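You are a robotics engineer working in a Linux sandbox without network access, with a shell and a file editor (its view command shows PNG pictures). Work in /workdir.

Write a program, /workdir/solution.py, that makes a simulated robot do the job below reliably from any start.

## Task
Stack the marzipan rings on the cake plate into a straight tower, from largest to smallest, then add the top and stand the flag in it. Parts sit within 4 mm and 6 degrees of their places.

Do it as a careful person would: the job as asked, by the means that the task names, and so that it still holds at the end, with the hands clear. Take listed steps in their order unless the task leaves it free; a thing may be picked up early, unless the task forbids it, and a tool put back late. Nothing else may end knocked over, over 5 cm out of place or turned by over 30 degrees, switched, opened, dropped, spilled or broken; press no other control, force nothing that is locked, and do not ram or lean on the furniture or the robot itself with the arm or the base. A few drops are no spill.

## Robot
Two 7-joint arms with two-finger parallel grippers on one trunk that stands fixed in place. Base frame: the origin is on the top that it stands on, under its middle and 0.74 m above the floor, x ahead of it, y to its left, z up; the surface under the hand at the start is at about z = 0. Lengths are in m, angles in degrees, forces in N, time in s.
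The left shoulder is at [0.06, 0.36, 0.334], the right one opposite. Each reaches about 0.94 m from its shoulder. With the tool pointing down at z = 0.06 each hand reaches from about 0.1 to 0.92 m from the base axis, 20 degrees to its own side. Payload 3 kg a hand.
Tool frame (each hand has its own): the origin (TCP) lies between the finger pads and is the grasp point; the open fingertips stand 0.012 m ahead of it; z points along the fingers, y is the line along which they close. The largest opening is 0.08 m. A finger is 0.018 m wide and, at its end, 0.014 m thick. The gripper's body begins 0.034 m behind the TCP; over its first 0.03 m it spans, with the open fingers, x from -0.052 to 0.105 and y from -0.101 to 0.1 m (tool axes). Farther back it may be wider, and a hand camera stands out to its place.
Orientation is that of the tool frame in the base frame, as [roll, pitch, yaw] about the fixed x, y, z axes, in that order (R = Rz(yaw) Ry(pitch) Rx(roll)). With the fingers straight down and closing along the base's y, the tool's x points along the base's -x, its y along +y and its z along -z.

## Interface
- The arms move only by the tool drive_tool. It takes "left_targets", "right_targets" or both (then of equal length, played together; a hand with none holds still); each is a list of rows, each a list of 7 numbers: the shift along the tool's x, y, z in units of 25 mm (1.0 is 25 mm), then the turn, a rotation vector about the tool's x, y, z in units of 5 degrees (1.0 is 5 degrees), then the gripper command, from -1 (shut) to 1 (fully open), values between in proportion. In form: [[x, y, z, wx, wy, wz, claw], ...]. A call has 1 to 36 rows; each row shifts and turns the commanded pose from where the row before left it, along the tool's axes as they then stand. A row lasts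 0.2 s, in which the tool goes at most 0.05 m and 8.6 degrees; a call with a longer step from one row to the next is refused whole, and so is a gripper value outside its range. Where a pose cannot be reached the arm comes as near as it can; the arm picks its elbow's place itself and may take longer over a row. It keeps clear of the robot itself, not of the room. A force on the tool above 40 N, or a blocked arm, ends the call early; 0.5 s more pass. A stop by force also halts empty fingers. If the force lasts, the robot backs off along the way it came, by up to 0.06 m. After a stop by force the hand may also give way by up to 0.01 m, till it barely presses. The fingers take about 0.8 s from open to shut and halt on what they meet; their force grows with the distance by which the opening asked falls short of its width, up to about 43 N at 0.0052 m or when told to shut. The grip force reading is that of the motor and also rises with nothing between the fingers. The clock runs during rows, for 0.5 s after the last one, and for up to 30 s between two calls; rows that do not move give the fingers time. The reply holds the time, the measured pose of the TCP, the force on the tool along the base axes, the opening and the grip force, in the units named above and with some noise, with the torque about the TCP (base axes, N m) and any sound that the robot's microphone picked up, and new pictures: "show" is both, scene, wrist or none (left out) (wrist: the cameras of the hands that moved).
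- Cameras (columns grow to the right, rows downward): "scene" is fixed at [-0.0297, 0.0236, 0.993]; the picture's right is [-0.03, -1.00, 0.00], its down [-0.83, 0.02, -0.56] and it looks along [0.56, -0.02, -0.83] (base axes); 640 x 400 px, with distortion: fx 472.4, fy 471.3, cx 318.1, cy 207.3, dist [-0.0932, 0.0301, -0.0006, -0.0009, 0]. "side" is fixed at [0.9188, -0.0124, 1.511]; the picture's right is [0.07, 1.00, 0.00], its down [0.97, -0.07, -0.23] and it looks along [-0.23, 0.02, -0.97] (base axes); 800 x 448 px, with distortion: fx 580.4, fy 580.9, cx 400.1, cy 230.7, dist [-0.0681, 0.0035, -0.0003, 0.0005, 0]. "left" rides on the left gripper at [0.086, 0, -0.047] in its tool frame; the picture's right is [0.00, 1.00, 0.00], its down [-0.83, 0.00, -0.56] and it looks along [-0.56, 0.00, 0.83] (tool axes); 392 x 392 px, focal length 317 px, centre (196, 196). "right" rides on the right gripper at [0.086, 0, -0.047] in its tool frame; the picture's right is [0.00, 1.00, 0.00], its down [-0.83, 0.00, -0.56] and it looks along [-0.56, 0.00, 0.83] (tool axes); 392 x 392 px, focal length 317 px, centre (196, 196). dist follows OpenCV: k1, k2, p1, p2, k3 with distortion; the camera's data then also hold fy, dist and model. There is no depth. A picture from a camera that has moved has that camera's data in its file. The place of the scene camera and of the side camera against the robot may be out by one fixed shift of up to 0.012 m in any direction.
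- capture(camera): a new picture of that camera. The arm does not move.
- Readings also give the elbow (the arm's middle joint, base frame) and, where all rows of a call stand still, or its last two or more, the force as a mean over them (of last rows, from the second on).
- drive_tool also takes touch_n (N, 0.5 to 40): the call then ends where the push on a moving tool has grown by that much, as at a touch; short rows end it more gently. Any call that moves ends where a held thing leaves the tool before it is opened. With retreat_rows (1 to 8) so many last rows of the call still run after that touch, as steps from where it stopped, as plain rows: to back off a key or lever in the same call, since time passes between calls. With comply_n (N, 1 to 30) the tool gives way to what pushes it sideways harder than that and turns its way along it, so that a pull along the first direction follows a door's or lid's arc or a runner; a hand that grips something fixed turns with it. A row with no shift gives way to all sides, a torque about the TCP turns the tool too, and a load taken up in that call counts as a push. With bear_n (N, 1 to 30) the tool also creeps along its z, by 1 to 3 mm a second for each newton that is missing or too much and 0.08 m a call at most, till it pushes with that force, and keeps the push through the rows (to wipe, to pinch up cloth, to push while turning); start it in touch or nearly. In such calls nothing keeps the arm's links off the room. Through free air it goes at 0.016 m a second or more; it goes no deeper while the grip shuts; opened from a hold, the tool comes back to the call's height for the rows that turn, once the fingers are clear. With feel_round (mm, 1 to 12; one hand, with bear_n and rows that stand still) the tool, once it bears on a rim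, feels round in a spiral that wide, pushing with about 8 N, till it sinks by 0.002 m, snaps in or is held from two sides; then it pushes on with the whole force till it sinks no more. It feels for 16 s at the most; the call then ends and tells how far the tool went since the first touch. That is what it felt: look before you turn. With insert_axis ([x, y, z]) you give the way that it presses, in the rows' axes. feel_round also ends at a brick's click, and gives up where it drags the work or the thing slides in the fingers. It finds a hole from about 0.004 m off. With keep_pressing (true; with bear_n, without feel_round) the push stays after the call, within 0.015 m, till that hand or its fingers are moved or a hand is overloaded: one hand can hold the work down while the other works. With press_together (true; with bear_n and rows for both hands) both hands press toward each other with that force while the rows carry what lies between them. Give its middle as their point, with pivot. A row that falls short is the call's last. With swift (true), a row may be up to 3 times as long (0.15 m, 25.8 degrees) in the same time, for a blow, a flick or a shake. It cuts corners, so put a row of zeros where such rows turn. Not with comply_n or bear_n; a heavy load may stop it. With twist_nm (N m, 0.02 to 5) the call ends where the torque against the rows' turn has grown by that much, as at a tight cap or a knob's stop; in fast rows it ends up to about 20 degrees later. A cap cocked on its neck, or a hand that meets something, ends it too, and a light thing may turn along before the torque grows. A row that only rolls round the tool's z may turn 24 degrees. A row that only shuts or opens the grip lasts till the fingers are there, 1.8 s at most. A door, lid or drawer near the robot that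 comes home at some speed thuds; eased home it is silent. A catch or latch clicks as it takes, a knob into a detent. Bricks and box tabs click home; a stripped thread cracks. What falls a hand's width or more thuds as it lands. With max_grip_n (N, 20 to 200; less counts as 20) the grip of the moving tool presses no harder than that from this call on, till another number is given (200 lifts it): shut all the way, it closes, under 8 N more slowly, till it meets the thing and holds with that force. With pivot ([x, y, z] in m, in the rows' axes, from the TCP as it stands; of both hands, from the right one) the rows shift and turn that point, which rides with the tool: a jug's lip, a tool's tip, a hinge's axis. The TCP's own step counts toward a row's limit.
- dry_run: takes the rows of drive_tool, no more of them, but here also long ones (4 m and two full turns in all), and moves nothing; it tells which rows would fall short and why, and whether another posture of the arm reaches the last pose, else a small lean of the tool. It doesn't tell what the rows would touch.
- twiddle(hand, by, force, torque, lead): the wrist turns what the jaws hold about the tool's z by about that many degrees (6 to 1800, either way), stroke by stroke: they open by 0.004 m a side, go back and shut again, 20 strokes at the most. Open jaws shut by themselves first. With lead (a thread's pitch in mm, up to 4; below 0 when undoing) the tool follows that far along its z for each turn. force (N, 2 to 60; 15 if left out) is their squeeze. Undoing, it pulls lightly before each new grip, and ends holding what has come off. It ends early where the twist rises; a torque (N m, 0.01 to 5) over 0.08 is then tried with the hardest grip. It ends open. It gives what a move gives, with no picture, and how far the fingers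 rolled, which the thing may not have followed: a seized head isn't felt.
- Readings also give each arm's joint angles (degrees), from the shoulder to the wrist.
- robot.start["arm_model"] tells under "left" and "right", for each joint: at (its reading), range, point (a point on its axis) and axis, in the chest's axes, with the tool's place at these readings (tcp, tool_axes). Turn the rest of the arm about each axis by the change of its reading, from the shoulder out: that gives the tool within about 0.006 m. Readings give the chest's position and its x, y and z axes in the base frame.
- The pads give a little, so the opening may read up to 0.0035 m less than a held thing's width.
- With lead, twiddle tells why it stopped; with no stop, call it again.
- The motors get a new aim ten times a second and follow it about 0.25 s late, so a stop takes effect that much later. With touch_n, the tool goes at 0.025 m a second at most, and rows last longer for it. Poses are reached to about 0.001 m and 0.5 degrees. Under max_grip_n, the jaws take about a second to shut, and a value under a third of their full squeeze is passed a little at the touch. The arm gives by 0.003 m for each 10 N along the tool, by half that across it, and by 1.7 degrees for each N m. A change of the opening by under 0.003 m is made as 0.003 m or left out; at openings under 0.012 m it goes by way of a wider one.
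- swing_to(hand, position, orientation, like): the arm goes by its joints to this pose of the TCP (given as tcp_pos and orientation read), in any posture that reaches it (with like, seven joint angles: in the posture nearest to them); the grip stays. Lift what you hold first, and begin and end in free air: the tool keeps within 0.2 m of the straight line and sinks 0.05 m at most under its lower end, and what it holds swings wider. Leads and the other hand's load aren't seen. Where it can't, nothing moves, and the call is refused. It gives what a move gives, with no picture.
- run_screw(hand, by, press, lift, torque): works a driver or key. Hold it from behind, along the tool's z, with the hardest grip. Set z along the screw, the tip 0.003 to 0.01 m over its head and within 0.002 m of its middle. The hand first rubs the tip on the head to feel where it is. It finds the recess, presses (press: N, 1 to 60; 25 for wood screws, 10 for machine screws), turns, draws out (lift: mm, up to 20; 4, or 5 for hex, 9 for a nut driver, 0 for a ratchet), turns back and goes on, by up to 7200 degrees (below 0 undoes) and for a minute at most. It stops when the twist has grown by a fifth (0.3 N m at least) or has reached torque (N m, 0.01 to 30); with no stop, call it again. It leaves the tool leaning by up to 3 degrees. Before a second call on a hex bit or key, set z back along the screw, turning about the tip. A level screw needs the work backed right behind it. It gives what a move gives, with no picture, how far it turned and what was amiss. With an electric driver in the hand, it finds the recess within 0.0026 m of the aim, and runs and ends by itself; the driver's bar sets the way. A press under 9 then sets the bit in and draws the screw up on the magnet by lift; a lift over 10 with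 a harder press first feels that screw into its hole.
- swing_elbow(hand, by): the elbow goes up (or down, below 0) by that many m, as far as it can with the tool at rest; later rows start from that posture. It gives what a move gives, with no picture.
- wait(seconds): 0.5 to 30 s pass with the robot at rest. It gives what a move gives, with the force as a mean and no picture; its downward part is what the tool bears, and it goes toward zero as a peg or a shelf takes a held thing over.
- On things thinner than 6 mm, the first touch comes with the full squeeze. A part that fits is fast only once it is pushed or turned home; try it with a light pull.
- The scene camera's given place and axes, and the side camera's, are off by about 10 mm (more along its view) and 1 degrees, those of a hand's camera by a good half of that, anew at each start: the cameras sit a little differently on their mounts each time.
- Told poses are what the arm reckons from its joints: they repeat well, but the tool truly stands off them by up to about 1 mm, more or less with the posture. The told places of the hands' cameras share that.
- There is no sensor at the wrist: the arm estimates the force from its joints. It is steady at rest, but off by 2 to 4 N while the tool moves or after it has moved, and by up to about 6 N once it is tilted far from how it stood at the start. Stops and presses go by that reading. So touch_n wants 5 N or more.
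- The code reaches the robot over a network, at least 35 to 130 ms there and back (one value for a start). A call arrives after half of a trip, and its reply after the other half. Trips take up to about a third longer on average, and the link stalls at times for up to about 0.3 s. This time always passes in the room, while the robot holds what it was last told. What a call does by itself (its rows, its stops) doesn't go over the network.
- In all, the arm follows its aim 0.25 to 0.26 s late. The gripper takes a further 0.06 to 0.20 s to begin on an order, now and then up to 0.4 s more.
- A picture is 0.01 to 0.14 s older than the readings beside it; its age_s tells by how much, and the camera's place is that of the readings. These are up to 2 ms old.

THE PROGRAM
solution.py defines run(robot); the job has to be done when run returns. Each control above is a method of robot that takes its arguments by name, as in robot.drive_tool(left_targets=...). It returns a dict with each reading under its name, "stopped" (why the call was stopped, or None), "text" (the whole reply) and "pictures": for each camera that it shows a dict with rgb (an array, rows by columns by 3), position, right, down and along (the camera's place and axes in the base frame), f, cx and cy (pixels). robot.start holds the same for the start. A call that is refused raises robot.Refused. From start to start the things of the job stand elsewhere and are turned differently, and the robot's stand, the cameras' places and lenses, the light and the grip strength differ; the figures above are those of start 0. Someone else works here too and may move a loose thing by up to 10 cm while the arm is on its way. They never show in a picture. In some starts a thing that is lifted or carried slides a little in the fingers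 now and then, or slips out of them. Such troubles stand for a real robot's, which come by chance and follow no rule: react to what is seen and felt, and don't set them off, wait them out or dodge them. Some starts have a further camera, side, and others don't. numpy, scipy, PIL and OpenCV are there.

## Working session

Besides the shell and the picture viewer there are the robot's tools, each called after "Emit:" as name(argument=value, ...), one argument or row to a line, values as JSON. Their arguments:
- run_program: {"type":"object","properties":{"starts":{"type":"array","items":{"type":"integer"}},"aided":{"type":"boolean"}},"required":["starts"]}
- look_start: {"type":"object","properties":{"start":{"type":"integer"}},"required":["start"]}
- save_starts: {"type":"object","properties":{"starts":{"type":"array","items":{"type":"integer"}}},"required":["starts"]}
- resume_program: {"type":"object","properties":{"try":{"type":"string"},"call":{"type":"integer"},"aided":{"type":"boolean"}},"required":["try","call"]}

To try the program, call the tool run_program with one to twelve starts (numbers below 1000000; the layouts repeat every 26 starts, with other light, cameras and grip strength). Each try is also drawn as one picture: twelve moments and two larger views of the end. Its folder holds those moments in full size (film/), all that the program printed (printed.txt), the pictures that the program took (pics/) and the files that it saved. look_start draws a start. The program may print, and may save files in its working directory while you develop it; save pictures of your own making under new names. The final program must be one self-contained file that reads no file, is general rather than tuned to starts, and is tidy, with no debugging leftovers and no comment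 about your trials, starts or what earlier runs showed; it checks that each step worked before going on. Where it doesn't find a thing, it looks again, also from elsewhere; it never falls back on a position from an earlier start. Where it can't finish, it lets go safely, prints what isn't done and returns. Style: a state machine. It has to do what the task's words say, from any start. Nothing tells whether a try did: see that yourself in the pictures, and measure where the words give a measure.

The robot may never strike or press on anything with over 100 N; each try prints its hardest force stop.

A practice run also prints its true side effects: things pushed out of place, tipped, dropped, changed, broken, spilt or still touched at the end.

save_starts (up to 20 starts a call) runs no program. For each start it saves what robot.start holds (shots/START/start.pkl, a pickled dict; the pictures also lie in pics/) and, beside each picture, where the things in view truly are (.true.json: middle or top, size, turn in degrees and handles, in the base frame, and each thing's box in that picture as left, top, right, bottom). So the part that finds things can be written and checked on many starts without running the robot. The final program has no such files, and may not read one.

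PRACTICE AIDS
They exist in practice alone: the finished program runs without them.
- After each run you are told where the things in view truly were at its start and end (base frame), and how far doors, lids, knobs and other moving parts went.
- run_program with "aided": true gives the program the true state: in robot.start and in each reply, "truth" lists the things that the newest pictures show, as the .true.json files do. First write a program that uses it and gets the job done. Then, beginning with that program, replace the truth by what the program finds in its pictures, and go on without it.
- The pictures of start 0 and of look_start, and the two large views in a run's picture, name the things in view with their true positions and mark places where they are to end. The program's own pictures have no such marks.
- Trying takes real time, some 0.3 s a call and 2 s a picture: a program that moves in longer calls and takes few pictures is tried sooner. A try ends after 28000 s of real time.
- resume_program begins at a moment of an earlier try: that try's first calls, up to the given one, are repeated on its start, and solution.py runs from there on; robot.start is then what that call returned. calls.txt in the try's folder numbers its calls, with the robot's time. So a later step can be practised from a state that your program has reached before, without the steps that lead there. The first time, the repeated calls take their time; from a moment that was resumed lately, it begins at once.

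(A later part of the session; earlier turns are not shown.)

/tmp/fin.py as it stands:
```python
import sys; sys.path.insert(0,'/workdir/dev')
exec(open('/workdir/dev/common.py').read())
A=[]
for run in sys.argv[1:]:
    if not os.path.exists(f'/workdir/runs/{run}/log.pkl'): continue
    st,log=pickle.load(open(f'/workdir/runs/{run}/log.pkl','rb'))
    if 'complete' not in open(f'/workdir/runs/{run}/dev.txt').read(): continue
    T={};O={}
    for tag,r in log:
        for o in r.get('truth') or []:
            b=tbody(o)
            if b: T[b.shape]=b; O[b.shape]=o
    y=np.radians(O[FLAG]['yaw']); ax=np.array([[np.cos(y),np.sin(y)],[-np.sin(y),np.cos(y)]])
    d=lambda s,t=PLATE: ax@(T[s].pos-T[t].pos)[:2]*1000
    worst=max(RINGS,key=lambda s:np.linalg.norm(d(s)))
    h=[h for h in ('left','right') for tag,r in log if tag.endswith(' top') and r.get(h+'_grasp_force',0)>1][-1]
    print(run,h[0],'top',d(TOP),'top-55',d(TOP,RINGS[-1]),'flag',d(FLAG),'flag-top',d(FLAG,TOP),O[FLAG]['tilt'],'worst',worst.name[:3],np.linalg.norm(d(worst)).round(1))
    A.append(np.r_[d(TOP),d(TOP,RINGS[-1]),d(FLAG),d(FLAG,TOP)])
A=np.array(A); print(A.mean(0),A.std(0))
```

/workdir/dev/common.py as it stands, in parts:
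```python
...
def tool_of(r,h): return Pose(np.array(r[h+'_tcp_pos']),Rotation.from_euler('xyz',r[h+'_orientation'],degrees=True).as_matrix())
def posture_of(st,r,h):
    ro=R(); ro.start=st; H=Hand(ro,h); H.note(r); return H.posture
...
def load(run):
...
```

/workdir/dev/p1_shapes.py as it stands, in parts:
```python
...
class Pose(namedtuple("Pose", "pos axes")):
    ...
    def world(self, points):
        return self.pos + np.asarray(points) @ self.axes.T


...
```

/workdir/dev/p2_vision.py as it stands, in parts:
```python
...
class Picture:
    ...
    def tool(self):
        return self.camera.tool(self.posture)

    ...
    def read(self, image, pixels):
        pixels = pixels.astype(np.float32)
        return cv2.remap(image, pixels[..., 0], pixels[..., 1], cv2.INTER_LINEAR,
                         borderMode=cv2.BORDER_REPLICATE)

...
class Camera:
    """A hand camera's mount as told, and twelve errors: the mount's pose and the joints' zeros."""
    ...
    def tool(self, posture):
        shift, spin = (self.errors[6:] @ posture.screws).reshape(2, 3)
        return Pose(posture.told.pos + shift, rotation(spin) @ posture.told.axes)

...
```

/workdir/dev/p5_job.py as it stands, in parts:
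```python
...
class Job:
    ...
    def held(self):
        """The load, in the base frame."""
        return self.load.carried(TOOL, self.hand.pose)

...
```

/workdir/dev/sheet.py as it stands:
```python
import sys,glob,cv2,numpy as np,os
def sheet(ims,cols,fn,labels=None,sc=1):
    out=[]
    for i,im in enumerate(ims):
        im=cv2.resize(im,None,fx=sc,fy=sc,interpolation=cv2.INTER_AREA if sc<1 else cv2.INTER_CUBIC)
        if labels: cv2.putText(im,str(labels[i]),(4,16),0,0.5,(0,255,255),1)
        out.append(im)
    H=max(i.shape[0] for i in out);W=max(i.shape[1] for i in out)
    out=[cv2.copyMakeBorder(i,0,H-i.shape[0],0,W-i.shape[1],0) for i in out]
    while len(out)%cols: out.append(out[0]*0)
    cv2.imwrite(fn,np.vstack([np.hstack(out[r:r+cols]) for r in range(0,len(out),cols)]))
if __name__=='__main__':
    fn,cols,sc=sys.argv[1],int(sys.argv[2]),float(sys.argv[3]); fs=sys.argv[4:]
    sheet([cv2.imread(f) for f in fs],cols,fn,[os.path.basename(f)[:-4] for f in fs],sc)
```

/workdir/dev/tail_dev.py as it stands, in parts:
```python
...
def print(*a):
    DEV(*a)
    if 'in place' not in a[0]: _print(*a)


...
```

```bash
cd /workdir; sed -n 1,287p dev/p1_shapes.py
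```

```text
"""Stack the marzipan rings on the cake plate, add the top and stand the flag in it.

Every part is round about an axis, so each is found by fitting its outline to the
pictures of the hand cameras.  The same fit calibrates those cameras, tells how a part
lies in the fingers and checks it once it is set down.  Lengths are in metres and
angles in degrees; a part's place is the middle of its underside.
"""
from collections import Counter, namedtuple
from itertools import product

import cv2
import numpy as np
from scipy.ndimage import map_coordinates
from scipy.optimize import least_squares
from scipy.spatial.transform import Rotation

MM = 0.001
UP = np.array([0.0, 0.0, 1.0])


# ------------------------------------------------------------------ geometry

def unit(v):
    return v / np.maximum(np.linalg.norm(v, axis=-1, keepdims=True), 1e-12)


def turn(axis, degrees):
    return Rotation.from_euler(axis, degrees, degrees=True).as_matrix()


def rotation(vector):
    return Rotation.from_rotvec(vector).as_matrix()


def lean_vector(axis):
    """Rotation vector of the shortest turn from straight up to the axis."""
    hinge = np.array([-axis[1], axis[0], 0.0])
    return unit(hinge) * np.arctan2(np.linalg.norm(hinge), axis[2])


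def angle_between(a, b):
    return float(np.degrees(np.arccos(np.clip(a @ b, -1, 1))))


def spokes(count):
    """Unit vectors spread evenly round the z axis."""
    angles = np.arange(count) * 2 * np.pi / count
    return np.stack([np.cos(angles), np.sin(angles), np.zeros(count)], axis=1)


def box_distance(points, low, high):
    """Distance of points from a box, below zero inside it."""
    beyond = np.maximum(np.subtract(low, points), np.subtract(points, high))
    return np.linalg.norm(np.maximum(beyond, 0), axis=-1) + np.minimum(beyond.max(axis=-1), 0)


def box_corners(low, high):
    return np.array(list(product(*zip(low, high))))


def box_points(low, high, step):
    return np.array(list(product(*(np.linspace(a, b, int((b - a) / step) + 2)
                                   for a, b in zip(low, high)))))


def apart(a, b):
    """Level distance between two places."""
    return float(np.linalg.norm((a - b)[:2]))


class Pose(namedtuple("Pose", "pos axes")):
    """A place with three axes (the columns of a rotation matrix)."""

    def carried(self, start, end):
        """The pose after the motion that takes one pose to another."""
        return Pose(end.world(start.local(self.pos)), end.axes @ start.axes.T @ self.axes)

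    def shifted(self, offset):
        return Pose(self.pos + offset, self.axes)

    def backed(self, distance):
        return self.shifted(-distance * self.axes[:, 2])

    def local(self, points):
        return (points - self.pos) @ self.axes

    def world(self, points):
        return self.pos + np.asarray(points) @ self.axes.T


TOOL = Pose(np.zeros(3), np.eye(3))


# -------------------------------------------------------------------- shapes

# An outline is where the line of sight grazes a profile of (radius, height) corners,
# from outside (side 1) or inside (side -1).  The channel falls across it in the
# direction of `fall`.  With `facing`, it only counts where a surface with that normal
# faces the camera.  A `stark` one also shows against marzipan behind it.
Outline = namedtuple("Outline", "profile side channel fall facing stark",
                     defaults=(1, None, False))
# A probe tells a shape roughly from above: the channel is high on one circle at this
# height and low on the others.
Probe = namedtuple("Probe", "channel height high lows")


def profile(*corners):
    return np.array(corners, dtype=float) * MM


class Shape:
    def __init__(self, name, outer, outlines, probe, inner=None):
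        self.name, self.outlines, self.probe = name, outlines, probe
        self.radius, self.height = outer.max(axis=0)
        self.levels = np.linspace(0, self.height, int(self.height / (4 * MM)) + 2)
        self.outer = np.interp(self.levels, outer[:, 1], outer[:, 0])
        self.inner = (np.zeros_like(self.levels) if inner is None
                      else np.interp(self.levels, inner[:, 1], inner[:, 0]))
        self.surface = np.concatenate([
            spokes(int(radius / MM) + 4) * radius + UP * z
            for radii in (self.outer, self.inner) for radius, z in zip(radii, self.levels)
            if radius > 0])


WALL = 18 * MM
RING_OUTSIDE = profile((6.3, 0), (8.9, 1.1), (8.8, 11.6), (6.5, 15.7), (2, 17))
RING_INSIDE = profile((-5, 0), (-7.6, 1.1), (-8.4, 5.8), (-8.1, 11.6), (-5.9, 15.7), (-2, 17))


def ring_shape(diameter):
    middle = (diameter - WALL) / 2
    outer, inner = RING_OUTSIDE + [middle, 0], RING_INSIDE + [middle, 0]
    return Shape(f"{diameter / MM:.0f} mm ring", outer,
                 [Outline(outer, 1, "crust"), Outline(inner, -1, "crust", -1, (-1, 0)),
                  Outline(inner, -1, "crust", -1, (1, 0), True)],
                 Probe("crust", 8 * MM, middle, (middle + 17 * MM, max(middle - 15 * MM, 0))),
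                 inner)


RINGS = [ring_shape(diameter * MM) for diameter in range(145, 50, -10)]

TOP_BODY = profile((19.4, 0), (20.9, 2), (20.8, 16), (16.9, 22), (11, 25.3), (4.5, 27.5))
TOP = Shape("top", TOP_BODY,
            [Outline(TOP_BODY[:3], 1, "warmth", 1, (0.8, 0.6)),
             Outline(TOP_BODY[3:4], 1, "warmth", -1, (0.8, 0.6), True),
             Outline(TOP_BODY[3:5], 1, "colour", 1, (-0.75, -0.66), True),
             Outline(TOP_BODY[5:], 1, "warmth", 1, (-1, 0), True)],
            Probe("warmth", 13 * MM, 14 * MM, (30 * MM,)))

PLATE_FLOOR = 11 * MM
PLATE = Shape("plate", profile((88, 0), (92, 14), (92, 18)),
              [Outline(profile((85.4, 17.5)), 1, "white")],
              Probe("red", 16 * MM, 80 * MM, (92 * MM,)),
              profile((1, 0), (1, 10), (79, 12), (86, 18)))

HOLDER_BODY = profile((13.8, 0), (13.8, 15))
HOLDER = Shape("flag holder", HOLDER_BODY, [Outline(HOLDER_BODY[1:], 1, "red")],
               Probe("green", 12 * MM, 8 * MM, (22 * MM,)))

POLE_RADIUS = 2 * MM
FLAG = Shape("flag", profile((2, 0), (2, 95), (6.15, 96), (6.15, 106)),
             [Outline(profile((6.15, 96)), 1, "brass", 1, (1, 0)),
              Outline(profile((2, 4.8)), 1, "straw", 1, (1, 0))], None)
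CLOTH = np.array([(out, z) for out in range(6, 47, 4) for z in range(57, 90, 4)]) * MM


class Body:
    """A shape at a place.

    `side` points to the flag's cloth, or to where a ring has been gripped: that leaves
    its opposite side a little out of round.
    """

    def __init__(self, shape, pos, axis=UP, side=(0, 0, 0)):
        self.shape, self.side = shape, np.array(side, dtype=float)
        self.pos, self.axis = np.array(pos, dtype=float), unit(np.array(axis, dtype=float))

    def copy(self):
        return Body(self.shape, self.pos, self.axis, self.side)

    def upright(self, pos):
        return Body(self.shape, pos, UP, self.side)

    def flipped(self):
        """The ring that has the same outline as this one and lies the other way up."""
        rise = RING_OUTSIDE[1:3, 1].sum()
        return Body(self.shape, self.pos + rise * self.axis, -self.axis, self.side)

    @property
    def frame(self):
        return Pose(self.pos, rotation(lean_vector(self.axis)))

    @property
    def middle(self):
        return self.pos + self.axis * self.shape.height / 2

    @property
    def tilt(self):
        return angle_between(self.axis, UP)

    def carried(self, start, end):
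        """The body after the motion that takes one pose to another."""
        spin = end.axes @ start.axes.T
        return Body(self.shape, end.world(start.local(self.pos)), spin @ self.axis,
                    spin @ self.side)

    def swung(self, vector, height):
        """The body turned by a rotation vector about the point at this height on its axis."""
        pivot = self.pos + height * self.axis
        return self.carried(Pose(pivot, np.eye(3)), Pose(pivot, rotation(vector)))

    @property
    def lowest(self):
        return self.pos[2] - self.shape.radius * np.sin(np.radians(self.tilt))

    def cloth_points(self, direction):
        out = unit(direction - (direction @ self.axis) * self.axis)
        return self.pos + CLOTH[:, :1] * out + CLOTH[:, 1:] * self.axis

    def points(self):
        points = self.frame.world(self.shape.surface)
        if self.shape is FLAG:
            return np.concatenate([points, self.cloth_points(self.side)])
        return points

    def covers(self, eye, points, margin):
        """Which lines of sight through the points meet the body, before or behind them."""
        frame, shape = self.frame, self.shape
        eye, rays = frame.local(eye), (points - eye) @ frame.axes
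        rise = np.where(np.abs(rays[:, 2:]) > 1e-9, rays[:, 2:], 1e-9)
        reach = (shape.levels - eye[2]) / rise
        radii = np.hypot(eye[0] + reach * rays[:, :1], eye[1] + reach * rays[:, 1:2])
        hits = (((radii < shape.outer + margin) & (reach > 0)).any(axis=1)
                & (radii > shape.inner - margin).any(axis=1))
        if shape is FLAG:
            cloth = frame.local(self.cloth_points(self.side)) - eye
            misses = np.linalg.norm(np.cross(unit(rays)[:, None], cloth), axis=-1)
            hits |= misses.min(axis=1) < margin + 3 * MM
        return hits

    def struck(self, eye, rays):
        """Where rays from above first meet the body, and which of them do."""
        frame, shape = self.frame, self.shape
        start, steps = frame.local(eye), rays @ frame.axes
        levels = np.arange(shape.height, 0, -0.2 * MM)
        reach = (levels - start[2]) / np.minimum(steps[:, 2:], -1e-3)
        radii = np.hypot(start[0] + reach * steps[:, :1], start[1] + reach * steps[:, 1:2])
        inside = ((radii < np.interp(levels, shape.levels, shape.outer))
                  & (radii > np.interp(levels, shape.levels, shape.inner)))
        first = reach[np.arange(len(rays)), inside.argmax(axis=1)]
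        return eye + first[:, None] * rays, inside.any(axis=1)

    def outlines(self, eye):
        """Yield each outline seen from the eye with its points and their normals."""
        frame = self.frame
        local_eye = frame.local(eye)
        for outline in self.shape.outlines:
            corners = outline.profile
            out = spokes(int(np.clip(corners[:, 0].max() / MM * 2.5, 28, 140)))
            sight = np.arctan2(corners[:, 0] - (out @ local_eye)[:, None],
                               local_eye[2] - corners[:, 1])
            grazed = np.argmax(outline.side * sight, axis=1)
            sight = sight[np.arange(len(out)), grazed, None]
            points = out * corners[grazed, :1] + UP * corners[grazed, 1:]
            normals = outline.fall * (out * np.cos(sight) + UP * np.sin(sight))
            keep = (out @ (self.side @ frame.axes) > -0.3) | (self.shape is FLAG)
            if outline.facing:
                surface = out * outline.facing[0] + UP * outline.facing[1]
                keep &= (unit(local_eye - points) * surface).sum(axis=1) > 0
            if outline.side < 0:
                keep &= ~self.covers(eye, frame.world(points + 0.8 * MM * normals), 0)
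            yield outline, frame.world(points[keep]), normals[keep] @ frame.axes.T
        if self.shape is FLAG:
            across = unit(np.cross(self.axis, self.pos - eye))
            for normal in (across, -across):
                heights = np.arange(7, 88 if normal @ self.side < 0.1 else 50, 4) * MM
                yield (Outline(None, 1, "straw"),
                       self.pos + heights[:, None] * self.axis + POLE_RADIUS * normal,
                       np.tile(normal, (len(heights), 1)))


def finger_boxes(gap):
    """Tip and root of the finger on the tool's +y side, as boxes in the tool frame."""
    return (([-9 * MM, gap / 2, -0.06], [9 * MM, gap / 2 + 14 * MM, 12 * MM]),
            ([-11 * MM, gap / 2 + 4 * MM, -0.06], [11 * MM, gap / 2 + 28 * MM, -12 * MM]))
```

```bash
cd /workdir; cat dev/resume.py; cat dev/common.py; grep -n "flag" runs/027_start77/dev.txt | cut -c1-330
```

```text
"""resume.py RUN N [extra.py...]: build a solution.py that goes on from call N of RUN"""
import sys,pickle,base64,glob,zlib
exec(open('/workdir/dev/common.py').read())
run,n=sys.argv[1],int(sys.argv[2])
st,log=pickle.load(open(f'/workdir/runs/{run}/log.pkl','rb'))
k=[i for i,(t,r) in enumerate(log) if r['snap']['n']==n][0]
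snap=dict(log[min(k+1,len(log)-1)][1]['snap'])
if 'errors' not in snap:
    snap['errors']={h:errors_of(snap,h,Camera(tool_of(st,h),st['pictures'][h])) for h in ('left','right')}
yaw=board_yaw(st,log)
st={k:v for k,v in st.items() if k not in('text',)}
st['pictures']={h:{k:v for k,v in s.items() if k!='rgb'} for h,s in st['pictures'].items()}
blob=base64.b64encode(zlib.compress(pickle.dumps((st,snap,yaw)))).decode()
src=''.join(open(f).read() for f in sorted(glob.glob('/workdir/dev/p[0-9]_*.py')))+open('/workdir/dev/tail_dev.py').read()
src+=f'''
def _restore(rec):
    import base64, zlib
    st, snap, yaw = _pickle.loads(zlib.decompress(base64.b64decode("{blob}")))
    now, rec.start = rec.start, st
    rec.n = {n}
    job = Job(rec)
    S = {{x.name: x for x in ORDER + [PLATE, HOLDER]}}
    B = {{S[n]: Body(S[n], a, b) for n, a, b in snap['bodies']}}
    job.plate, job.holder = B.pop(PLATE), B.pop(HOLDER)
    job.board = Pose(job.holder.pos, turn('z', yaw))
    if FLAG in B: B[FLAG].side = job.board.axes[:, 1]
    for s in ORDER:
        if s in B and apart(B[s].pos, job.plate.pos) < .01 and B[s].tilt < 6: job.tower.append(B.pop(s))
        else: break
    job.sound = len(job.tower)
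    job.loose, job.uncalibrated, job.plate_found = B, [], True
    for h in job.hands:
        h.note(now); h.camera.errors = snap['errors'][h.name]; h.camera.doubt = MM
    job.hand = max(job.hands, key=lambda h: np.linalg.norm(h.pose.pos - h.rest.pos))
    job.fallen = job.shape not in job.loose
    job.survey_due = job.fallen and bool(job.tower)
    return job
_make = _restore
'''
for f in sys.argv[3:]: src+=open(f).read()
open('/workdir/solution.py','w').write(src); print(log[k][0],'->',log[min(k+1,len(log)-1)][0])
import sys,pickle,time; sys.path.insert(0,'/workdir/dev')
from sheet import sheet
import glob
src=''.join(open(f).read() for f in sorted(glob.glob('/workdir/dev/p[0-9]_*.py')))
exec(compile(src,'sol','exec'))
np.set_printoptions(precision=2,suppress=True,linewidth=200)
def tool_of(r,h): return Pose(np.array(r[h+'_tcp_pos']),Rotation.from_euler('xyz',r[h+'_orientation'],degrees=True).as_matrix())
def posture_of(st,r,h):
    ro=R(); ro.start=st; H=Hand(ro,h); H.note(r); return H.posture
def errors_of(snap,h,cam):
    if 'errors' in snap: return snap['errors'][h].copy()
    m=Pose(*snap['mounts'][h]); return np.r_[cam.told.local(m.pos),Rotation.from_matrix(cam.told.axes.T@m.axes).as_rotvec(),np.zeros(6)]
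def load(run):
    st,log=pickle.load(open(f'/workdir/runs/{run}/log.pkl','rb'))
    cams={h:Camera(tool_of(st,h),st['pictures'][h]) for h in('left','right')}
    P=[]
    for tag,r in log:
        for h,s in r['pictures'].items():
            if h in cams and h+'_tcp_pos' in r:
                p=Picture(cams[h],s,posture_of(st,r,h),r[h+'_finger_gap']); p.tag=tag; p.hand=h; p.truth=r.get('truth'); P.append(p)
    return st,cams,P
def tbody(o):
    n=o['name']; c=np.array(o['centre'])
    sh=RINGS[round((.145-o['size'][0])/.01)] if n=='marzipan ring' else TOP if 'top' in n else PLATE if 'plate' in n else FLAG if 'flag' in n else None
    if sh is None: return None
    if sh is FLAG: c=c-.02*np.array([np.cos(np.radians(o['yaw'])),np.sin(np.radians(o['yaw'])),0])
    b=Body(sh,c-UP*sh.height/2); b.ttilt=o['tilt']; return b
def tbodies(T): return {b.shape:b for b in map(tbody,T) if b}
def draw(p,bodies,others=(),sc=2):
    im=cv2.resize(p.rgb[...,::-1].astype('u1'),None,fx=sc,fy=sc,interpolation=cv2.INTER_CUBIC)
    for b in bodies:
        e=find_edges(p,b,[o for o in others if o is not b],1.5*MM); ok=e.found&(abs(edge_misses(p,b,e)[0])<2.2)
        for u,k in zip(p.project(b.frame.world(e.points))[0],ok):
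            cv2.circle(im,tuple(int(a) for a in (u+.5)*sc*8-4),9,(0,255,0) if k else (255,0,255),-1,cv2.LINE_AA,3)
    return im
def mount(c): return np.r_[c.errors[:3]*1000,np.degrees(c.errors[3:])]

def use_mounts(cams):
    M=pickle.load(open('/workdir/v/mounts.pkl','rb'))
    for c in cams.values():
        k=tuple(np.round(c.told.pos,7))
        if k in M: c.mount=Pose(*M[k]); c.doubt=MM

import json,os
def load_pics(run):
    """pictures of a run without a log, from its pics folder"""
    s=int(run.split('start')[1]); d=f'/workdir/runs/{run}/pics'
    def shot(f):
        j=json.load(open(f[:-3]+'json')); j['rgb']=cv2.imread(f)[...,::-1]; return j
    st=pickle.load(open(f'/workdir/shots/{s}/start.pkl','rb')) if os.path.exists(f'/workdir/shots/{s}/start.pkl') else None
    cams={h:Camera(tool_of(st,h),st['pictures'][h]) for h in('left','right')}
    P=[]
    for f in sorted(glob.glob(d+'/*.png'),key=lambda f:int(os.path.basename(f).split('_')[0])):
        n,h=os.path.basename(f)[:-4].split('_')
        if h in cams and int(n)>0:
            j=shot(f); c=cams[h]; ax=Camera.axes_of(j)@c.told.axes.T
            p=Picture(c,j,np.array(j['position'])-ax@c.told.pos,0.08); p.hand=h; p.n=int(n); P.append(p)
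    return st,cams,P
def start_truth(s):
    T={}
    for f in glob.glob(f'/workdir/shots/{s}/pics/*.true.json'):
        d=json.load(open(f)); d=d if isinstance(d,list) else d.get('things',d)
        for o in d: T[(o['name'],round(o['size'][0],3))]=o
    return list(T.values())
class R: Refused=Exception
def new_job(st):
    r=R(); r.start=st; return Job(r)
def snaps(run):
    """pictures by call number, each with the camera mount and the beliefs of that moment"""
    st,log=pickle.load(open(f'/workdir/runs/{run}/log.pkl','rb'))
    out={}
    for k,(tag,r) in enumerate(log):
        for h,s in r['pictures'].items():
            if h in ('left','right') and h+'_tcp_pos' in r:
                cam=Camera(tool_of(st,h),st['pictures'][h]); nx=log[min(k+1,len(log)-1)][1]['snap']
                cam.errors=errors_of(nx,h,cam); cam.doubt=MM
                p=Picture(cam,s,posture_of(st,r,h),r[h+'_finger_gap']); p.tag=tag; p.hand=h; p.truth=r.get('truth')
                S={x.name:x for x in ORDER+[PLATE,HOLDER]}
                p.before={S[n]:Body(S[n],a,b) for n,a,b in r['snap']['bodies']}
                p.after={S[n]:Body(S[n],a,b) for n,a,b in nx['bodies']}
                l=r['snap']['load']; p.load=l and Body(S[l[0]],l[1],l[2])
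                out[r['snap']['n']]=p
    return out
def grid(ims,name,cols=3):
    ims=list(ims)
    while len(ims)%cols: ims.append(ims[0]*0)
    cv2.imwrite(f'/workdir/v/{name}.png',np.vstack([np.hstack(ims[i:i+cols]) for i in range(0,len(ims),cols)]))
def oval(pics,body,others):
    """level fit with an extra stretch: returns pos, mean radius error, ovality amplitude and direction"""
    b=match(pics,body,LEVEL,others,NARROW).body
    E=[find_edges(p,b,others,3.5*MM) for p in pics]
    def res(x):
        out=[]
        for p,e in zip(pics,E):
            q=e.points.copy(); a=np.arctan2(q[:,1],q[:,0]); r=np.hypot(q[:,0],q[:,1])
            q[:,:2]*=(1+(x[2]+x[3]*np.cos(2*a)+x[4]*np.sin(2*a))*MM/b.shape.radius)[:,None]
            px,_=p.project(b.pos+q+np.array([x[0],x[1],0])*MM)
            out.append(((px-e.pixels)*e.normals).sum(1)[e.found])
        return np.concatenate(out)
    r=least_squares(res,np.zeros(5),loss='cauchy',f_scale=.7); x=r.x
    return f'pos {np.round(b.pos[:2]*1000+x[:2],1)} dr {x[2]:.2f} oval {np.hypot(x[3],x[4]):.2f} short dir {(np.degrees(np.arctan2(x[4],x[3]))/2+90)%180:.0f} med {np.median(abs(r.fun)):.2f}'
def board_yaw(st,log):
    for T in [st.get('truth')]+[r.get('truth') for _,r in log]:
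        for o in T or []:
            if 'board' in o['name']: return o['yaw']-90
    return 0.
def job_at(st,log,p,after=True):
    job=new_job(st); B={k:b.copy() for k,b in (p.after if after else p.before).items()}
    job.plate,job.holder=B.pop(PLATE),B.pop(HOLDER); job.board=Pose(job.holder.pos,turn('z',board_yaw(st,log)))
    if FLAG in B: B[FLAG].side=job.board.axes[:,1]
    job.loose=B
    for s in ORDER[:-1]:
        if s in B and apart(B[s].pos,job.plate.pos)<.01 and abs(B[s].pos[2]-job.plate.pos[2]-PLATE_FLOOR-.017*len(job.tower))<.005: job.tower.append(B.pop(s))
        else: break
    job.sound=len(job.tower); job.loose=B; job.uncalibrated=[]; job.plate_found=True
    return job
188:   [154] t=360.6 cpu=0.3 survey/look/travel flag l 11 p=[0.3711, 0.0427, 0.2612] o=[179.9, 17.9, 135.3] F=[-0.2, -1.3, 0.7] gap=0.08 0.0 q=[38, -19, 8, 156, 5, 24, -2] 
189:   [155] t=364.1 cpu=0.1 survey/look/travel flag l 14 p=[0.4996, 0.0765, 0.2616] o=[-180.0, 18.2, 75.2] F=[0.1, -0.6, 1.8] gap=0.08 0.1 q=[45, -1, -16, 132, 24, 47, -93] 
190:   [156] t=367.6 cpu=0.1 survey/look/travel flag l 14 p=[0.5936, -0.0185, 0.2609] o=[179.9, 17.9, 14.9] F=[-0.9, 2.4, 1.3] gap=0.08 0.1 q=[40, 30, -11, 85, 18, 79, -141] 
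202:   [157] t=374.7 cpu=0.9 inspect/look/use/travel flag l 28 p=[0.6602, 0.4599, 0.3345] o=[179.9, -0.3, -180.0] F=[-0.3, -1.5, 1.0] gap=0.08 0.0 q=[34, 15, -48, 104, 12, 66, -17] 
203:   [158] t=378.1 cpu=0.1 inspect/look/travel flag r 14 p=[0.6281, -0.0386, 0.1994] o=[-179.8, -0.5, -100.0] F=[-0.9, 0.2, -2.0] gap=0.0798 0.0 q=[15, 27, 16, 102, -10, 52, -44] 
204:   [159] t=379.8 cpu=0.1 inspect/travel flag r 5 p=[0.6342, 0.0039, 0.1587] o=[-179.7, -0.8, -100.1] F=[-0.6, 0.1, 0.6] gap=0.0378 0.1 q=[19, 35, 16, 96, -12, 51, -40] 
205:   [160] t=382.8 cpu=0.1 grasp flag r 12 p=[0.6328, 0.002, 0.1135] o=[-179.2, -1.1, -100.2] F=[1.9, 2.8, -1.1] gap=0.0318 0.1 q=[21, 39, 13, 97, -13, 46, -40] 
207:   [161] t=384.6 cpu=0.0 grasp flag r 3 p=[0.6328, 0.002, 0.1136] o=[-179.2, -1.1, -100.2] F=[1.9, 2.7, -1.1] gap=0.0125 16.1 q=[21, 39, 13, 97, -13, 46, -40] 
208:   [162] t=386.2 cpu=0.0 grasp flag r 5 p=[0.6331, 0.0031, 0.1486] o=[-179.2, -1.1, -100.2] F=[-0.1, 0.9, -3.3] gap=0.0125 16.0 q=[21, 36, 14, 96, -12, 50, -40]  held true [-20.7   3.3  49.2] tilt 2 est [-0. -0. 49.]
209:   [163] t=391.9 cpu=0.6 carry/travel flag r 23 p=[0.4652, -0.0554, 0.3515] o=[-180.0, 0.1, -100.1] F=[0.2, 1.4, -0.3] gap=0.0124 15.3 q=[18, -8, 18, 125, 3, 63, -45]  held true [-18.    3.4  53.5] tilt 3 est [-0. -0. 49.]
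211:   [164] t=393.4 cpu=0.1 set_down/put flag r 4 p=[0.4652, -0.0536, 0.3361] o=[-180.0, 2.1, -100.1] F=[-0.4, 0.6, -0.9] gap=0.0124 15.8 q=[18, -8, 18, 127, 4, 59, -46]  held true [-18.3   3.8  53.8] tilt 1 est [ 2.   0.2 52.3]
213:   [165] t=395.8 cpu=0.1 set_down/put/shift_load flag r 9 p=[0.4653, -0.0525, 0.3026] o=[-180.0, 2.1, -100.1] F=[0.5, -0.1, -1.4] gap=0.0124 15.2 q=[19, -6, 18, 130, 4, 54, -46]  held true [-18.2   3.9  53.3] tilt 1 est [ 2.1  0.2 52.3]
214:   [166] t=397.4 cpu=0.0 set_down/put/let_go flag r 3 p=[0.4653, -0.0525, 0.3026] o=[-180.0, 2.1, -100.1] F=[0.6, -0.2, -1.8] gap=0.0253 0.0 q=[19, -6, 18, 130, 4, 54, -46]  MOVED flag [ 0.465 -0.032  0.25 ]->[ 0.465 -0.029  0.248] tilt 5
215:   [167] t=398.9 cpu=0.0 set_down/put/let_go flag r 5 p=[0.465, -0.0539, 0.3374] o=[-180.0, 2.1, -100.1] F=[-0.4, 0.3, -3.0] gap=0.0253 0.0 q=[18, -8, 18, 127, 4, 59, -46] 
216:   [168] t=400.8 cpu=0.1 verify/look/travel flag r 6 p=[0.4559, -0.1087, 0.4111] o=[180.0, 0.4, -100.0] F=[0.8, 1.0, -3.4] gap=0.08 0.0 q=[17, -17, 14, 125, 4, 72, -51] 
217:   [169] t=404.3 cpu=0.2 verify/look/travel flag r 14 p=[0.518, -0.0715, 0.4108] o=[179.8, 0.1, -20.3] F=[-0.9, 0.7, -2.4] gap=0.08 0.1 q=[23, -4, 9, 111, 0, 73, -128] 
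218:flag: in place, 0.5 mm and 4.3 degrees off
219:   [170] t=410.0 cpu=0.2 finish/rest_hands/use/travel flag r 25 p=[0.6622, -0.4592, 0.3337] o=[179.7, 0.2, -179.6] F=[-0.1, 2.4, -0.1] gap=0.08 0.1 q=[0, 11, -10, 105, 2, 65, -11] 
```

```bash
cd /workdir; for r in 027_start77 027_start79 027_start82 027_start81; do python3 - $r <<'E'
import sys
exec(open('/workdir/dev/common.py').read())
st,log=pickle.load(open(f'/workdir/runs/{sys.argv[1]}/log.pkl','rb'))
print(sys.argv[1])
for tag,r in log[-10:]:
    T={o['name']:o for o in r.get('truth') or []}
    t=[o for n,o in T.items() if 'top' in n]; f=[o for n,o in T.items() if 'flag' in n]
    print(r['snap']['n'],tag[:32].ljust(32),t and t[0]['centre'],f and (f[0]['centre'],f[0]['tilt']))
E
done; grep -n "tally\|top" runs/027_start77/*.txt | grep -v dev.txt | head -5 | cut -c1-300
```

```text
027_start77
161 grasp flag                       [0.465, -0.053, 0.205] ([0.633, 0.022, 0.064], 1)
162 grasp flag                       [0.465, -0.053, 0.205] ([0.634, 0.023, 0.099], 2)
163 carry/travel flag                [0.465, -0.053, 0.205] ([0.465, -0.037, 0.298], 3)
164 set_down/put flag                [0.465, -0.053, 0.205] ([0.465, -0.033, 0.283], 1)
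165 set_down/put/shift_load flag     [0.465, -0.053, 0.205] ([0.465, -0.032, 0.25], 1)
166 set_down/put/let_go flag         [0.465, -0.053, 0.205] ([0.465, -0.029, 0.248], 5)
167 set_down/put/let_go flag         [0.465, -0.053, 0.205] ([0.465, -0.029, 0.248], 5)
168 verify/look/travel flag          [0.465, -0.053, 0.205] ([0.465, -0.029, 0.248], 5)
169 verify/look/travel flag          [0.465, -0.053, 0.205] ([0.465, -0.029, 0.248], 5)
170 finish/rest_hands/use/travel fla [0.465, -0.053, 0.205] ([0.465, -0.029, 0.248], 5)
027_start79
164 grasp flag                       [0.515, -0.006, 0.205] ([0.684, 0.068, 0.064], 1)
165 grasp flag                       [0.515, -0.006, 0.205] ([0.683, 0.069, 0.098], 1)
166 carry/travel flag                [0.515, -0.006, 0.205] ([0.517, 0.014, 0.304], 0)
167 set_down/put flag                [0.515, -0.006, 0.205] ([0.516, 0.015, 0.285], 0)
168 set_down/put/shift_load flag     [0.515, -0.006, 0.205] ([0.516, 0.014, 0.251], 0)
169 set_down/put/let_go flag         [0.515, -0.006, 0.205] ([0.516, 0.018, 0.248], 5)
170 set_down/put/let_go flag         [0.515, -0.006, 0.205] ([0.516, 0.018, 0.248], 5)
171 verify/look/travel flag          [0.515, -0.006, 0.205] ([0.516, 0.018, 0.248], 5)
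172 verify/look/travel flag          [0.515, -0.006, 0.205] ([0.516, 0.018, 0.248], 5)
173 finish/rest_hands/use/travel fla [0.515, -0.006, 0.205] ([0.516, 0.018, 0.248], 5)
027_start82
181 grasp flag                       [0.525, 0.008, 0.205] ([0.694, 0.082, 0.064], 1)
182 grasp flag                       [0.525, 0.008, 0.205] ([0.694, 0.082, 0.098], 1)
183 carry/travel flag                [0.525, 0.008, 0.205] ([0.526, 0.028, 0.304], 1)
184 set_down/put flag                [0.525, 0.008, 0.205] ([0.525, 0.028, 0.284], 0)
185 set_down/put/shift_load flag     [0.525, 0.007, 0.205] ([0.526, 0.027, 0.25], 0)
186 set_down/put/let_go flag         [0.525, 0.007, 0.205] ([0.525, 0.031, 0.248], 5)
187 set_down/put/let_go flag         [0.525, 0.007, 0.205] ([0.525, 0.031, 0.248], 5)
188 verify/look/travel flag          [0.525, 0.007, 0.205] ([0.525, 0.031, 0.248], 5)
189 verify/look/travel flag          [0.525, 0.007, 0.205] ([0.525, 0.031, 0.248], 5)
190 finish/rest_hands/use/travel fla [0.525, 0.007, 0.205] ([0.525, 0.031, 0.248], 5)
027_start81
173 grasp flag                       [0.471, 0.07, 0.205] ([0.642, 0.141, 0.064], 1)
174 grasp flag                       [0.471, 0.07, 0.205] ([0.642, 0.142, 0.099], 1)
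175 carry/travel flag                [0.471, 0.07, 0.205] ([0.471, 0.087, 0.303], 1)
176 set_down/put flag                [0.471, 0.07, 0.205] ([0.472, 0.09, 0.283], 1)
177 set_down/put/shift_load flag     [0.471, 0.069, 0.205] ([0.473, 0.089, 0.25], 1)
178 set_down/put/let_go flag         [0.471, 0.07, 0.205] ([0.473, 0.094, 0.248], 5)
179 set_down/put/let_go flag         [0.471, 0.07, 0.205] ([0.473, 0.094, 0.248], 5)
180 verify/look/travel flag          [0.471, 0.07, 0.205] ([0.473, 0.094, 0.248], 5)
181 verify/look/travel flag          [0.471, 0.07, 0.205] ([0.473, 0.094, 0.248], 5)
182 finish/rest_hands/use/travel fla [0.471, 0.07, 0.205] ([0.473, 0.094, 0.248], 5)
```

```bash
cd /workdir; python3 /tmp/fin.py $(ls runs | grep -E '^02[4-7]') 2>&1 | cut -c1-200; python3 /tmp/fl2.py 026 2>&1 | tail -16 | cut -c1-220
```

```text
024_start62 r top [-4. -0.] top-55 [1. 2.] flag [0. 0.] flag-top [4. 0.] 5 worst 55  5.4
024_start63 l top [0. 0.] top-55 [-0.03  1.  ] flag [ 4.06 -1.16] flag-top [ 4.06 -1.16] 5 worst 95  2.0
024_start65 r top [0. 0.] top-55 [1. 1.] flag [ 3. -1.] flag-top [ 3. -1.] 5 worst 135 1.4
025_start60 r top [-3. -0.] top-55 [-3.  1.] flag [0. 0.] flag-top [3. 0.] 5 worst 95  2.0
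025_start61 r top [-0.98  1.02] top-55 [-1.    0.02] flag [2.01 0.62] flag-top [ 3.  -0.4] 5 worst 75  2.0
026_start66 l top [-0.05 -1.  ] top-55 [0. 0.] flag [ 2.97 -1.2 ] flag-top [ 3.02 -0.21] 5 worst 135 1.4
026_start67 l top [-1.    0.02] top-55 [-0.98  1.02] flag [ 3.  -0.4] flag-top [ 4.   -0.42] 5 worst 85  3.2
026_start68 r top [-2. -0.] top-55 [-2. -0.] flag [1. 0.] flag-top [3. 0.] 5 worst 95  1.4
026_start69 l top [-1.   -0.03] top-55 [-1.   -0.03] flag [2.99 0.8 ] flag-top [3.99 0.84] 5 worst 115 1.0
026_start70 r top [-0.  2.] top-55 [-1.  1.] flag [3. 1.] flag-top [ 3. -1.] 5 worst 115 2.0
026_start71 r top [-3.  -0.1] top-55 [-4.   -0.14] flag [ 0.02 -0.3 ] flag-top [ 3.02 -0.2 ] 5 worst 65  2.0
026_start72 l top [0. 0.] top-55 [-1.02 -0.98] flag [ 3.  -0.4] flag-top [ 3.  -0.4] 5 worst 105 1.4
026_start76 l top [-1.   -0.02] top-55 [-0.98 -1.02] flag [ 3.01 -0.6 ] flag-top [ 4.01 -0.58] 5 worst 105 1.4
027_start64 r top [ 0. -1.] top-55 [-0.  1.] flag [ 3. -2.] flag-top [ 3. -1.] 5 worst 125 2.0
027_start75 l top [-1.96 -1.07] top-55 [-1.96 -1.07] flag [ 1.06 -1.27] flag-top [ 3.02 -0.2 ] 5 worst 85  1.4
027_start77 l top [-1. -0.] top-55 [-3. -0.] flag [3. 0.] flag-top [4. 0.] 5 worst 55  2.0
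027_start78 r top [-3. -0.] top-55 [-3. -0.] flag [1. 0.] flag-top [4. 0.] 5 worst 145 1.4
027_start79 r top [-1.   -0.03] top-55 [-1.   -0.03] flag [ 3.02 -0.2 ] flag-top [ 4.02 -0.16] 5 worst 125 1.0
027_start80 l top [-2. -0.] top-55 [-3.  1.] flag [ 2. -1.] flag-top [ 4. -1.] 5 worst 115 2.0
027_start81 l top [0. 0.] top-55 [-2.05  0.89] flag [ 4.07 -0.74] flag-top [ 4.07 -0.74] 5 worst 55  2.2
027_start82 r top [-3. -1.] top-55 [-2. -1.] flag [ 1. -1.] flag-top [4. 0.] 5 worst 135 1.4
[-1.33 -0.06 -1.38  0.27  2.2  -0.42  3.53 -0.36] [1.24 0.66 1.33 0.83 1.26 0.73 0.5  0.48]
026_start66 r 2 moved [-1.29  0.81]  foot [0.38 0.4 ] foot [-0.69  0.5 ] mouth [-0.74  0.5 ] lean 0.1 told [  0.1   1.1 -33.3]
026_start67 l 2 moved [-0.25 -0.2 ]  foot [-0.39  0.06] foot [0.21 0.17] mouth [0.21 0.1 ] lean 0.2 told [ -0.1   0.6 -33.6]
026_start68 l 2 moved [-0.46 -0.43]  foot [ 0.93 -0.8 ] foot [0.05 0.54] mouth [-0.07  0.54] lean 0.3 told [  1.5  -0.2 -33.8]
026_start69 l 2 moved [ 0.4  -0.52]  foot [-0.26 -0.14] foot [ 0.67 -0.65] mouth [ 0.74 -0.69] lean 0.2 told [ -0.8   0.7 -33.8]
026_start70 r 2 moved [ 0.18 -0.28]  foot [0.61 0.08] foot [-0.05 -0.21] mouth [-0.15 -0.26] lean 0.3 told [  0.4   0.6 -34.3]
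026_start71 l 2 moved [-1.15 -2.06]  foot [0.77 0.2 ] foot [-0.25 -1.66] mouth [-0.39 -1.68] lean 0.4 told [ -1.4  -1.6 -34.6]
026_start72 l 2 moved [0.16 0.43]  foot [ 0.29 -0.4 ] foot [0.24 0.33] mouth [0.2  0.32] lean 0.1 told [  0.7   0.2 -33.3]
026_start76 l 2 moved [ 0.24 -0.  ]  foot [-0.08  0.24] foot [0.06 0.25] mouth [0.06 0.33] lean 0.2 told [ -0.1   0.3 -33.6]
[-0.27 -0.28  0.28 -0.05  0.03 -0.09] [0.61 0.79 0.46 0.37 0.37 0.7 ]
[[ 1.    0.2  -0.48 -0.3   0.83  0.17]
 [ 0.2   1.   -0.31  0.01 -0.12  0.88]]
```

```bash
cd /workdir; grep -n "put.* flag\|carry.* flag" runs/026_start71/dev.txt runs/026_start66/dev.txt runs/026_start68/dev.txt | cut -d' ' -f4- | cut -c1-260; cat > /tmp/trk.py <<'E'
exec(open('/workdir/dev/common.py').read())
import glob
# tracking error of the final descent for all parts: held.pos - seat is unknown, so use level drift of TCP
A=[]
for d in sorted(sum((glob.glob(f'/workdir/runs/{r}*') for r in sys.argv[1:]),[])):
    if not os.path.exists(d+'/log.pkl'): continue
    st,log=pickle.load(open(f'{d}/log.pkl','rb'))
    for k,(tag,r) in enumerate(log):
        if 'set_down/put/shift_load' in tag:
            h=[h for h in('left','right') if r[h+'_grasp_force']>1]
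            if not h: continue
            h=h[0]; sn=r['snap']; B={n:a for n,a,b in sn['bodies']}
            cam=Camera(tool_of(st,h),st['pictures'][h]); cam.errors=sn['errors'][h]
            t0,t1=(cam.tool(posture_of(st,x,h)) for x in (log[k-1][1],r))
            nm=sn['load'][0]
            seat=B['top'] if nm=='flag' else B['plate']
            e0,e1=((t.world(sn['load'][1])-seat)[:2]*1000 for t in (t0,t1))
            if nm=='top': continue
            rot=Rotation.from_matrix(t1.axes@t0.axes.T).as_rotvec(degrees=True)
            A.append([nm=='flag',h=='left',*e0,*e1,*rot,bool(r['stopped'])])
A=np.array(A,float)
for f in (0,1):
  for l in (0,1):
    S=A[(A[:,0]==f)&(A[:,1]==l)]
    print('flag' if f else 'ring','left' if l else 'right',len(S),'mean',S[:,2:].mean(0),'sd',S[:,2:].std(0),'corr',np.corrcoef(S[:,2],S[:,4])[0,1].round(2),np.corrcoef(S[:,3],S[:,5])[0,1].round(2))
E
python3 /tmp/trk.py 025 026 027
```

```text
[168] t=402.9 cpu=0.8 carry/travel flag l 23 p=[0.4754, 0.0132, 0.352] o=[-179.8, 0.1, 109.9] F=[-1.3, 0.5, 0.0] gap=0.0125 18.6 q=[54, -2, -14, 118, 0, 64, -30]  held true [19.8  6.9 48.9] tilt 1 est [-0.  0. 49.]
[169] t=404.4 cpu=0.1 set_down/put flag l 4 p=[0.4743, 0.0123, 0.3336] o=[179.5, 0.2, 109.9] F=[-0.9, 0.1, 1.3] gap=0.0125 19.2 q=[54, -1, -14, 120, -1, 61, -30]  held true [19.4  7.3 48.6] tilt 0 est [ 0.4 -1.1 49.8]
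[170] t=406.8 cpu=0.1 set_down/put/shift_load flag l 9 p=[0.4729, 0.0107, 0.299] o=[179.5, 0.2, 109.9] F=[-0.7, 1.2, 1.7] gap=0.0125 18.7 q=[53, 1, -13, 123, 0, 56, -30]  held true [18.9  7.5 49. ] tilt 0 est [ 0.5 -1.1 49.7]
[171] t=408.1 cpu=0.0 set_down/put/let_go flag l 3 p=[0.4732, 0.0111, 0.299] o=[179.5, 0.2, 109.9] F=[-0.6, 1.0, 0.7] gap=0.0254 0.2 q=[53, 1, -13, 123, 0, 56, -30]  MOVED flag [0.474 0.031 0.25 ]->[0.474 0.034 0.248] tilt 5
[172] t=409.7 cpu=0.0 set_down/put/let_go flag l 5 p=[0.4726, 0.0111, 0.334] o=[179.5, 0.2, 109.9] F=[-1.0, 0.6, -2.4] gap=0.0254 0.0 q=[53, -2, -13, 120, -1, 61, -29] 
[165] t=393.4 cpu=0.8 carry/travel flag r 22 p=[0.5233, -0.0679, 0.3519] o=[-179.9, -0.2, -109.8] F=[0.2, -1.4, 0.9] gap=0.0123 19.1 q=[29, -1, 4, 116, 0, 64, -38]  held true [-19.7   7.4  48.8] tilt 1 est [ 0.  0. 49.]
[166] t=394.8 cpu=0.1 set_down/put flag r 4 p=[0.5234, -0.0663, 0.3321] o=[-179.9, -0.2, -109.8] F=[-2.6, -1.1, -0.4] gap=0.0123 18.6 q=[29, 0, 4, 118, 0, 62, -38]  held true [-19.1   7.3  49. ] tilt 1 est [-0.1  0.3 48.6]
[167] t=397.2 cpu=0.1 set_down/put/shift_load flag r 9 p=[0.5235, -0.0652, 0.2988] o=[-179.8, -0.2, -109.8] F=[0.0, -2.6, 0.7] gap=0.0123 18.5 q=[29, 2, 4, 121, 0, 57, -37]  held true [-19.9   7.8  48.7] tilt 0 est [-0.1  0.3 48.5]
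[168] t=398.6 cpu=0.0 set_down/put/let_go flag r 3 p=[0.5237, -0.0655, 0.2988] o=[-179.8, -0.2, -109.8] F=[0.4, -0.8, 0.5] gap=0.0253 0.1 q=[29, 2, 4, 121, 0, 57, -37]  MOVED flag [ 0.523 -0.044  0.25 ]->[ 0.523 -0.042  0.248] tilt 5
[169] t=400.1 cpu=0.0 set_down/put/let_go flag r 5 p=[0.5236, -0.0655, 0.3332] o=[-179.9, -0.2, -109.8] F=[0.2, -1.4, -0.4] gap=0.0253 0.1 q=[28, 0, 4, 118, 0, 62, -38] 
[166] t=410.0 cpu=0.8 carry/travel flag l 23 p=[0.4704, 0.0547, 0.3515] o=[-180.0, 0.1, 110.1] F=[-2.7, -0.2, 0.4] gap=0.0123 18.8 q=[14, -8, 22, 124, 3, 63, -36]  held true [19.3  6.6 50.5] tilt 1 est [-0.  0. 49.]
[167] t=411.5 cpu=0.1 set_down/put flag l 4 p=[0.4687, 0.053, 0.3347] o=[-180.0, 0.0, 110.1] F=[1.3, -0.7, -0.1] gap=0.0123 18.6 q=[14, -7, 22, 125, 3, 61, -35]  held true [18.7  7.2 49.7] tilt 1 est [ 0.3 -0.1 50.8]
[168] t=413.9 cpu=0.0 set_down/put/shift_load flag l 9 p=[0.4702, 0.0528, 0.3009] o=[-180.0, 0.1, 110.1] F=[-0.1, -0.5, 1.4] gap=0.0123 18.9 q=[14, -4, 22, 128, 2, 56, -35]  held true [19.1  6.8 49.9] tilt 1 est [ 0.5 -0.1 50.8]
[169] t=415.4 cpu=0.0 set_down/put/let_go flag l 3 p=[0.4701, 0.0529, 0.3008] o=[-180.0, 0.1, 110.1] F=[-0.1, -0.6, 1.2] gap=0.0252 0.1 q=[14, -4, 22, 128, 2, 56, -35]  MOVED flag [0.47  0.073 0.251]->[0.47  0.076 0.248] tilt 5
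[170] t=417.0 cpu=0.0 set_down/put/let_go flag l 5 p=[0.4705, 0.0523, 0.3363] o=[-180.0, 0.1, 110.1] F=[-1.7, -0.2, -2.7] gap=0.0252 0.0 q=[14, -7, 22, 125, 3, 61, -35] Traceback (most recent call last):
  File "/tmp/trk.py", line 13, in <module>
    cam=Camera(tool_of(st,h),st['pictures'][h]); cam.errors=sn['errors'][h]
                                                            ~~^^^^^^^^^^
KeyError: 'errors'
```

```bash
cd /workdir; sed -i "s/cam.errors=sn\['errors'\]\[h\]/cam.errors=errors_of(sn,h,cam)/" /tmp/trk.py; python3 /tmp/trk.py 025 026 027; cat > solution.py <<'E'
import numpy as np
from scipy.spatial.transform import Rotation as R
def run(robot):
    h='left'; st={'r':robot.start}
    g=2*0.0/0.08-1
    def pose(): 
        r=st['r']; return np.array(r[h+'_tcp_pos']),R.from_euler('xyz',r[h+'_orientation'],degrees=True).as_matrix()
    def go(d,shares,tag,**k):
        p,a=pose(); v=np.array(d)*1e-3@a/0.025
        rows=[[*map(float,v*s),0,0,0,g] for s in shares]
        st['r']=robot.drive_tool(left_targets=rows,**k)
        q,b=pose(); e=(q-p)*1000-d
        if tag: print(tag.ljust(14),'err',np.round(e,1),'rot',np.round(R.from_matrix(b@a.T).as_rotvec(degrees=True),2),'t',st['r']['time_s'])
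    ease=np.array([.4,1,1,.5,.15,0]); ease/=ease.sum()
    go([0,0,50],ease,'up')
    for rep in range(2):
        go([1.1,.9,-18],ease,'near')
        go([0,0,-34],[1/8]*8+[0],'touch',touch_n=5)
        go([0,0,0],[0,0],' rest'); go([0,0,0],[0,0],' rest')
        go([-1.1,-.9,52],ease,'up')
    go([0,0,-18],ease,'near')
    go([0,0,-34],ease,'plain'); go([0,0,0],[0,0],' rest')
    go([0,0,52],ease,'up')
    go([0,0,-18],ease,'near')
    for i in range(4): go([0,0,-8.5],[.5,.5,0],'step',touch_n=5)
    for d in ([1,0,0],[1,0,0],[-1,0,0],[-.5,0,0],[0,1,0],[0,-1,0],[0,.5,0],[0,.5,0]): go(d,[1,0],'fine '+str(d[:2]))
E
```

```text
ring right 109 mean [ 0.12 -0.08 -0.    0.    0.    0.    0.    0.04] sd [0.4  0.4  0.34 0.35 0.09 0.1  0.03 0.19] corr -0.44 -0.27
ring left 109 mean [ 0.11  0.13  0.01 -0.02 -0.01  0.01  0.    0.07] sd [0.39 0.43 0.35 0.38 0.08 0.06 0.03 0.26] corr -0.13 -0.46
flag right 7 mean [-0.13 -0.22 -0.02  0.04 -0.02  0.    0.    0.  ] sd [0.22 0.36 0.2  0.63 0.04 0.05 0.   0.  ] corr 0.17 -0.17
flag left 11 mean [-0.18  0.3  -0.01 -0.03 -0.01  0.    0.    0.  ] sd [0.37 0.39 0.57 0.37 0.05 0.03 0.01 0.  ] corr -0.27 -0.64
```

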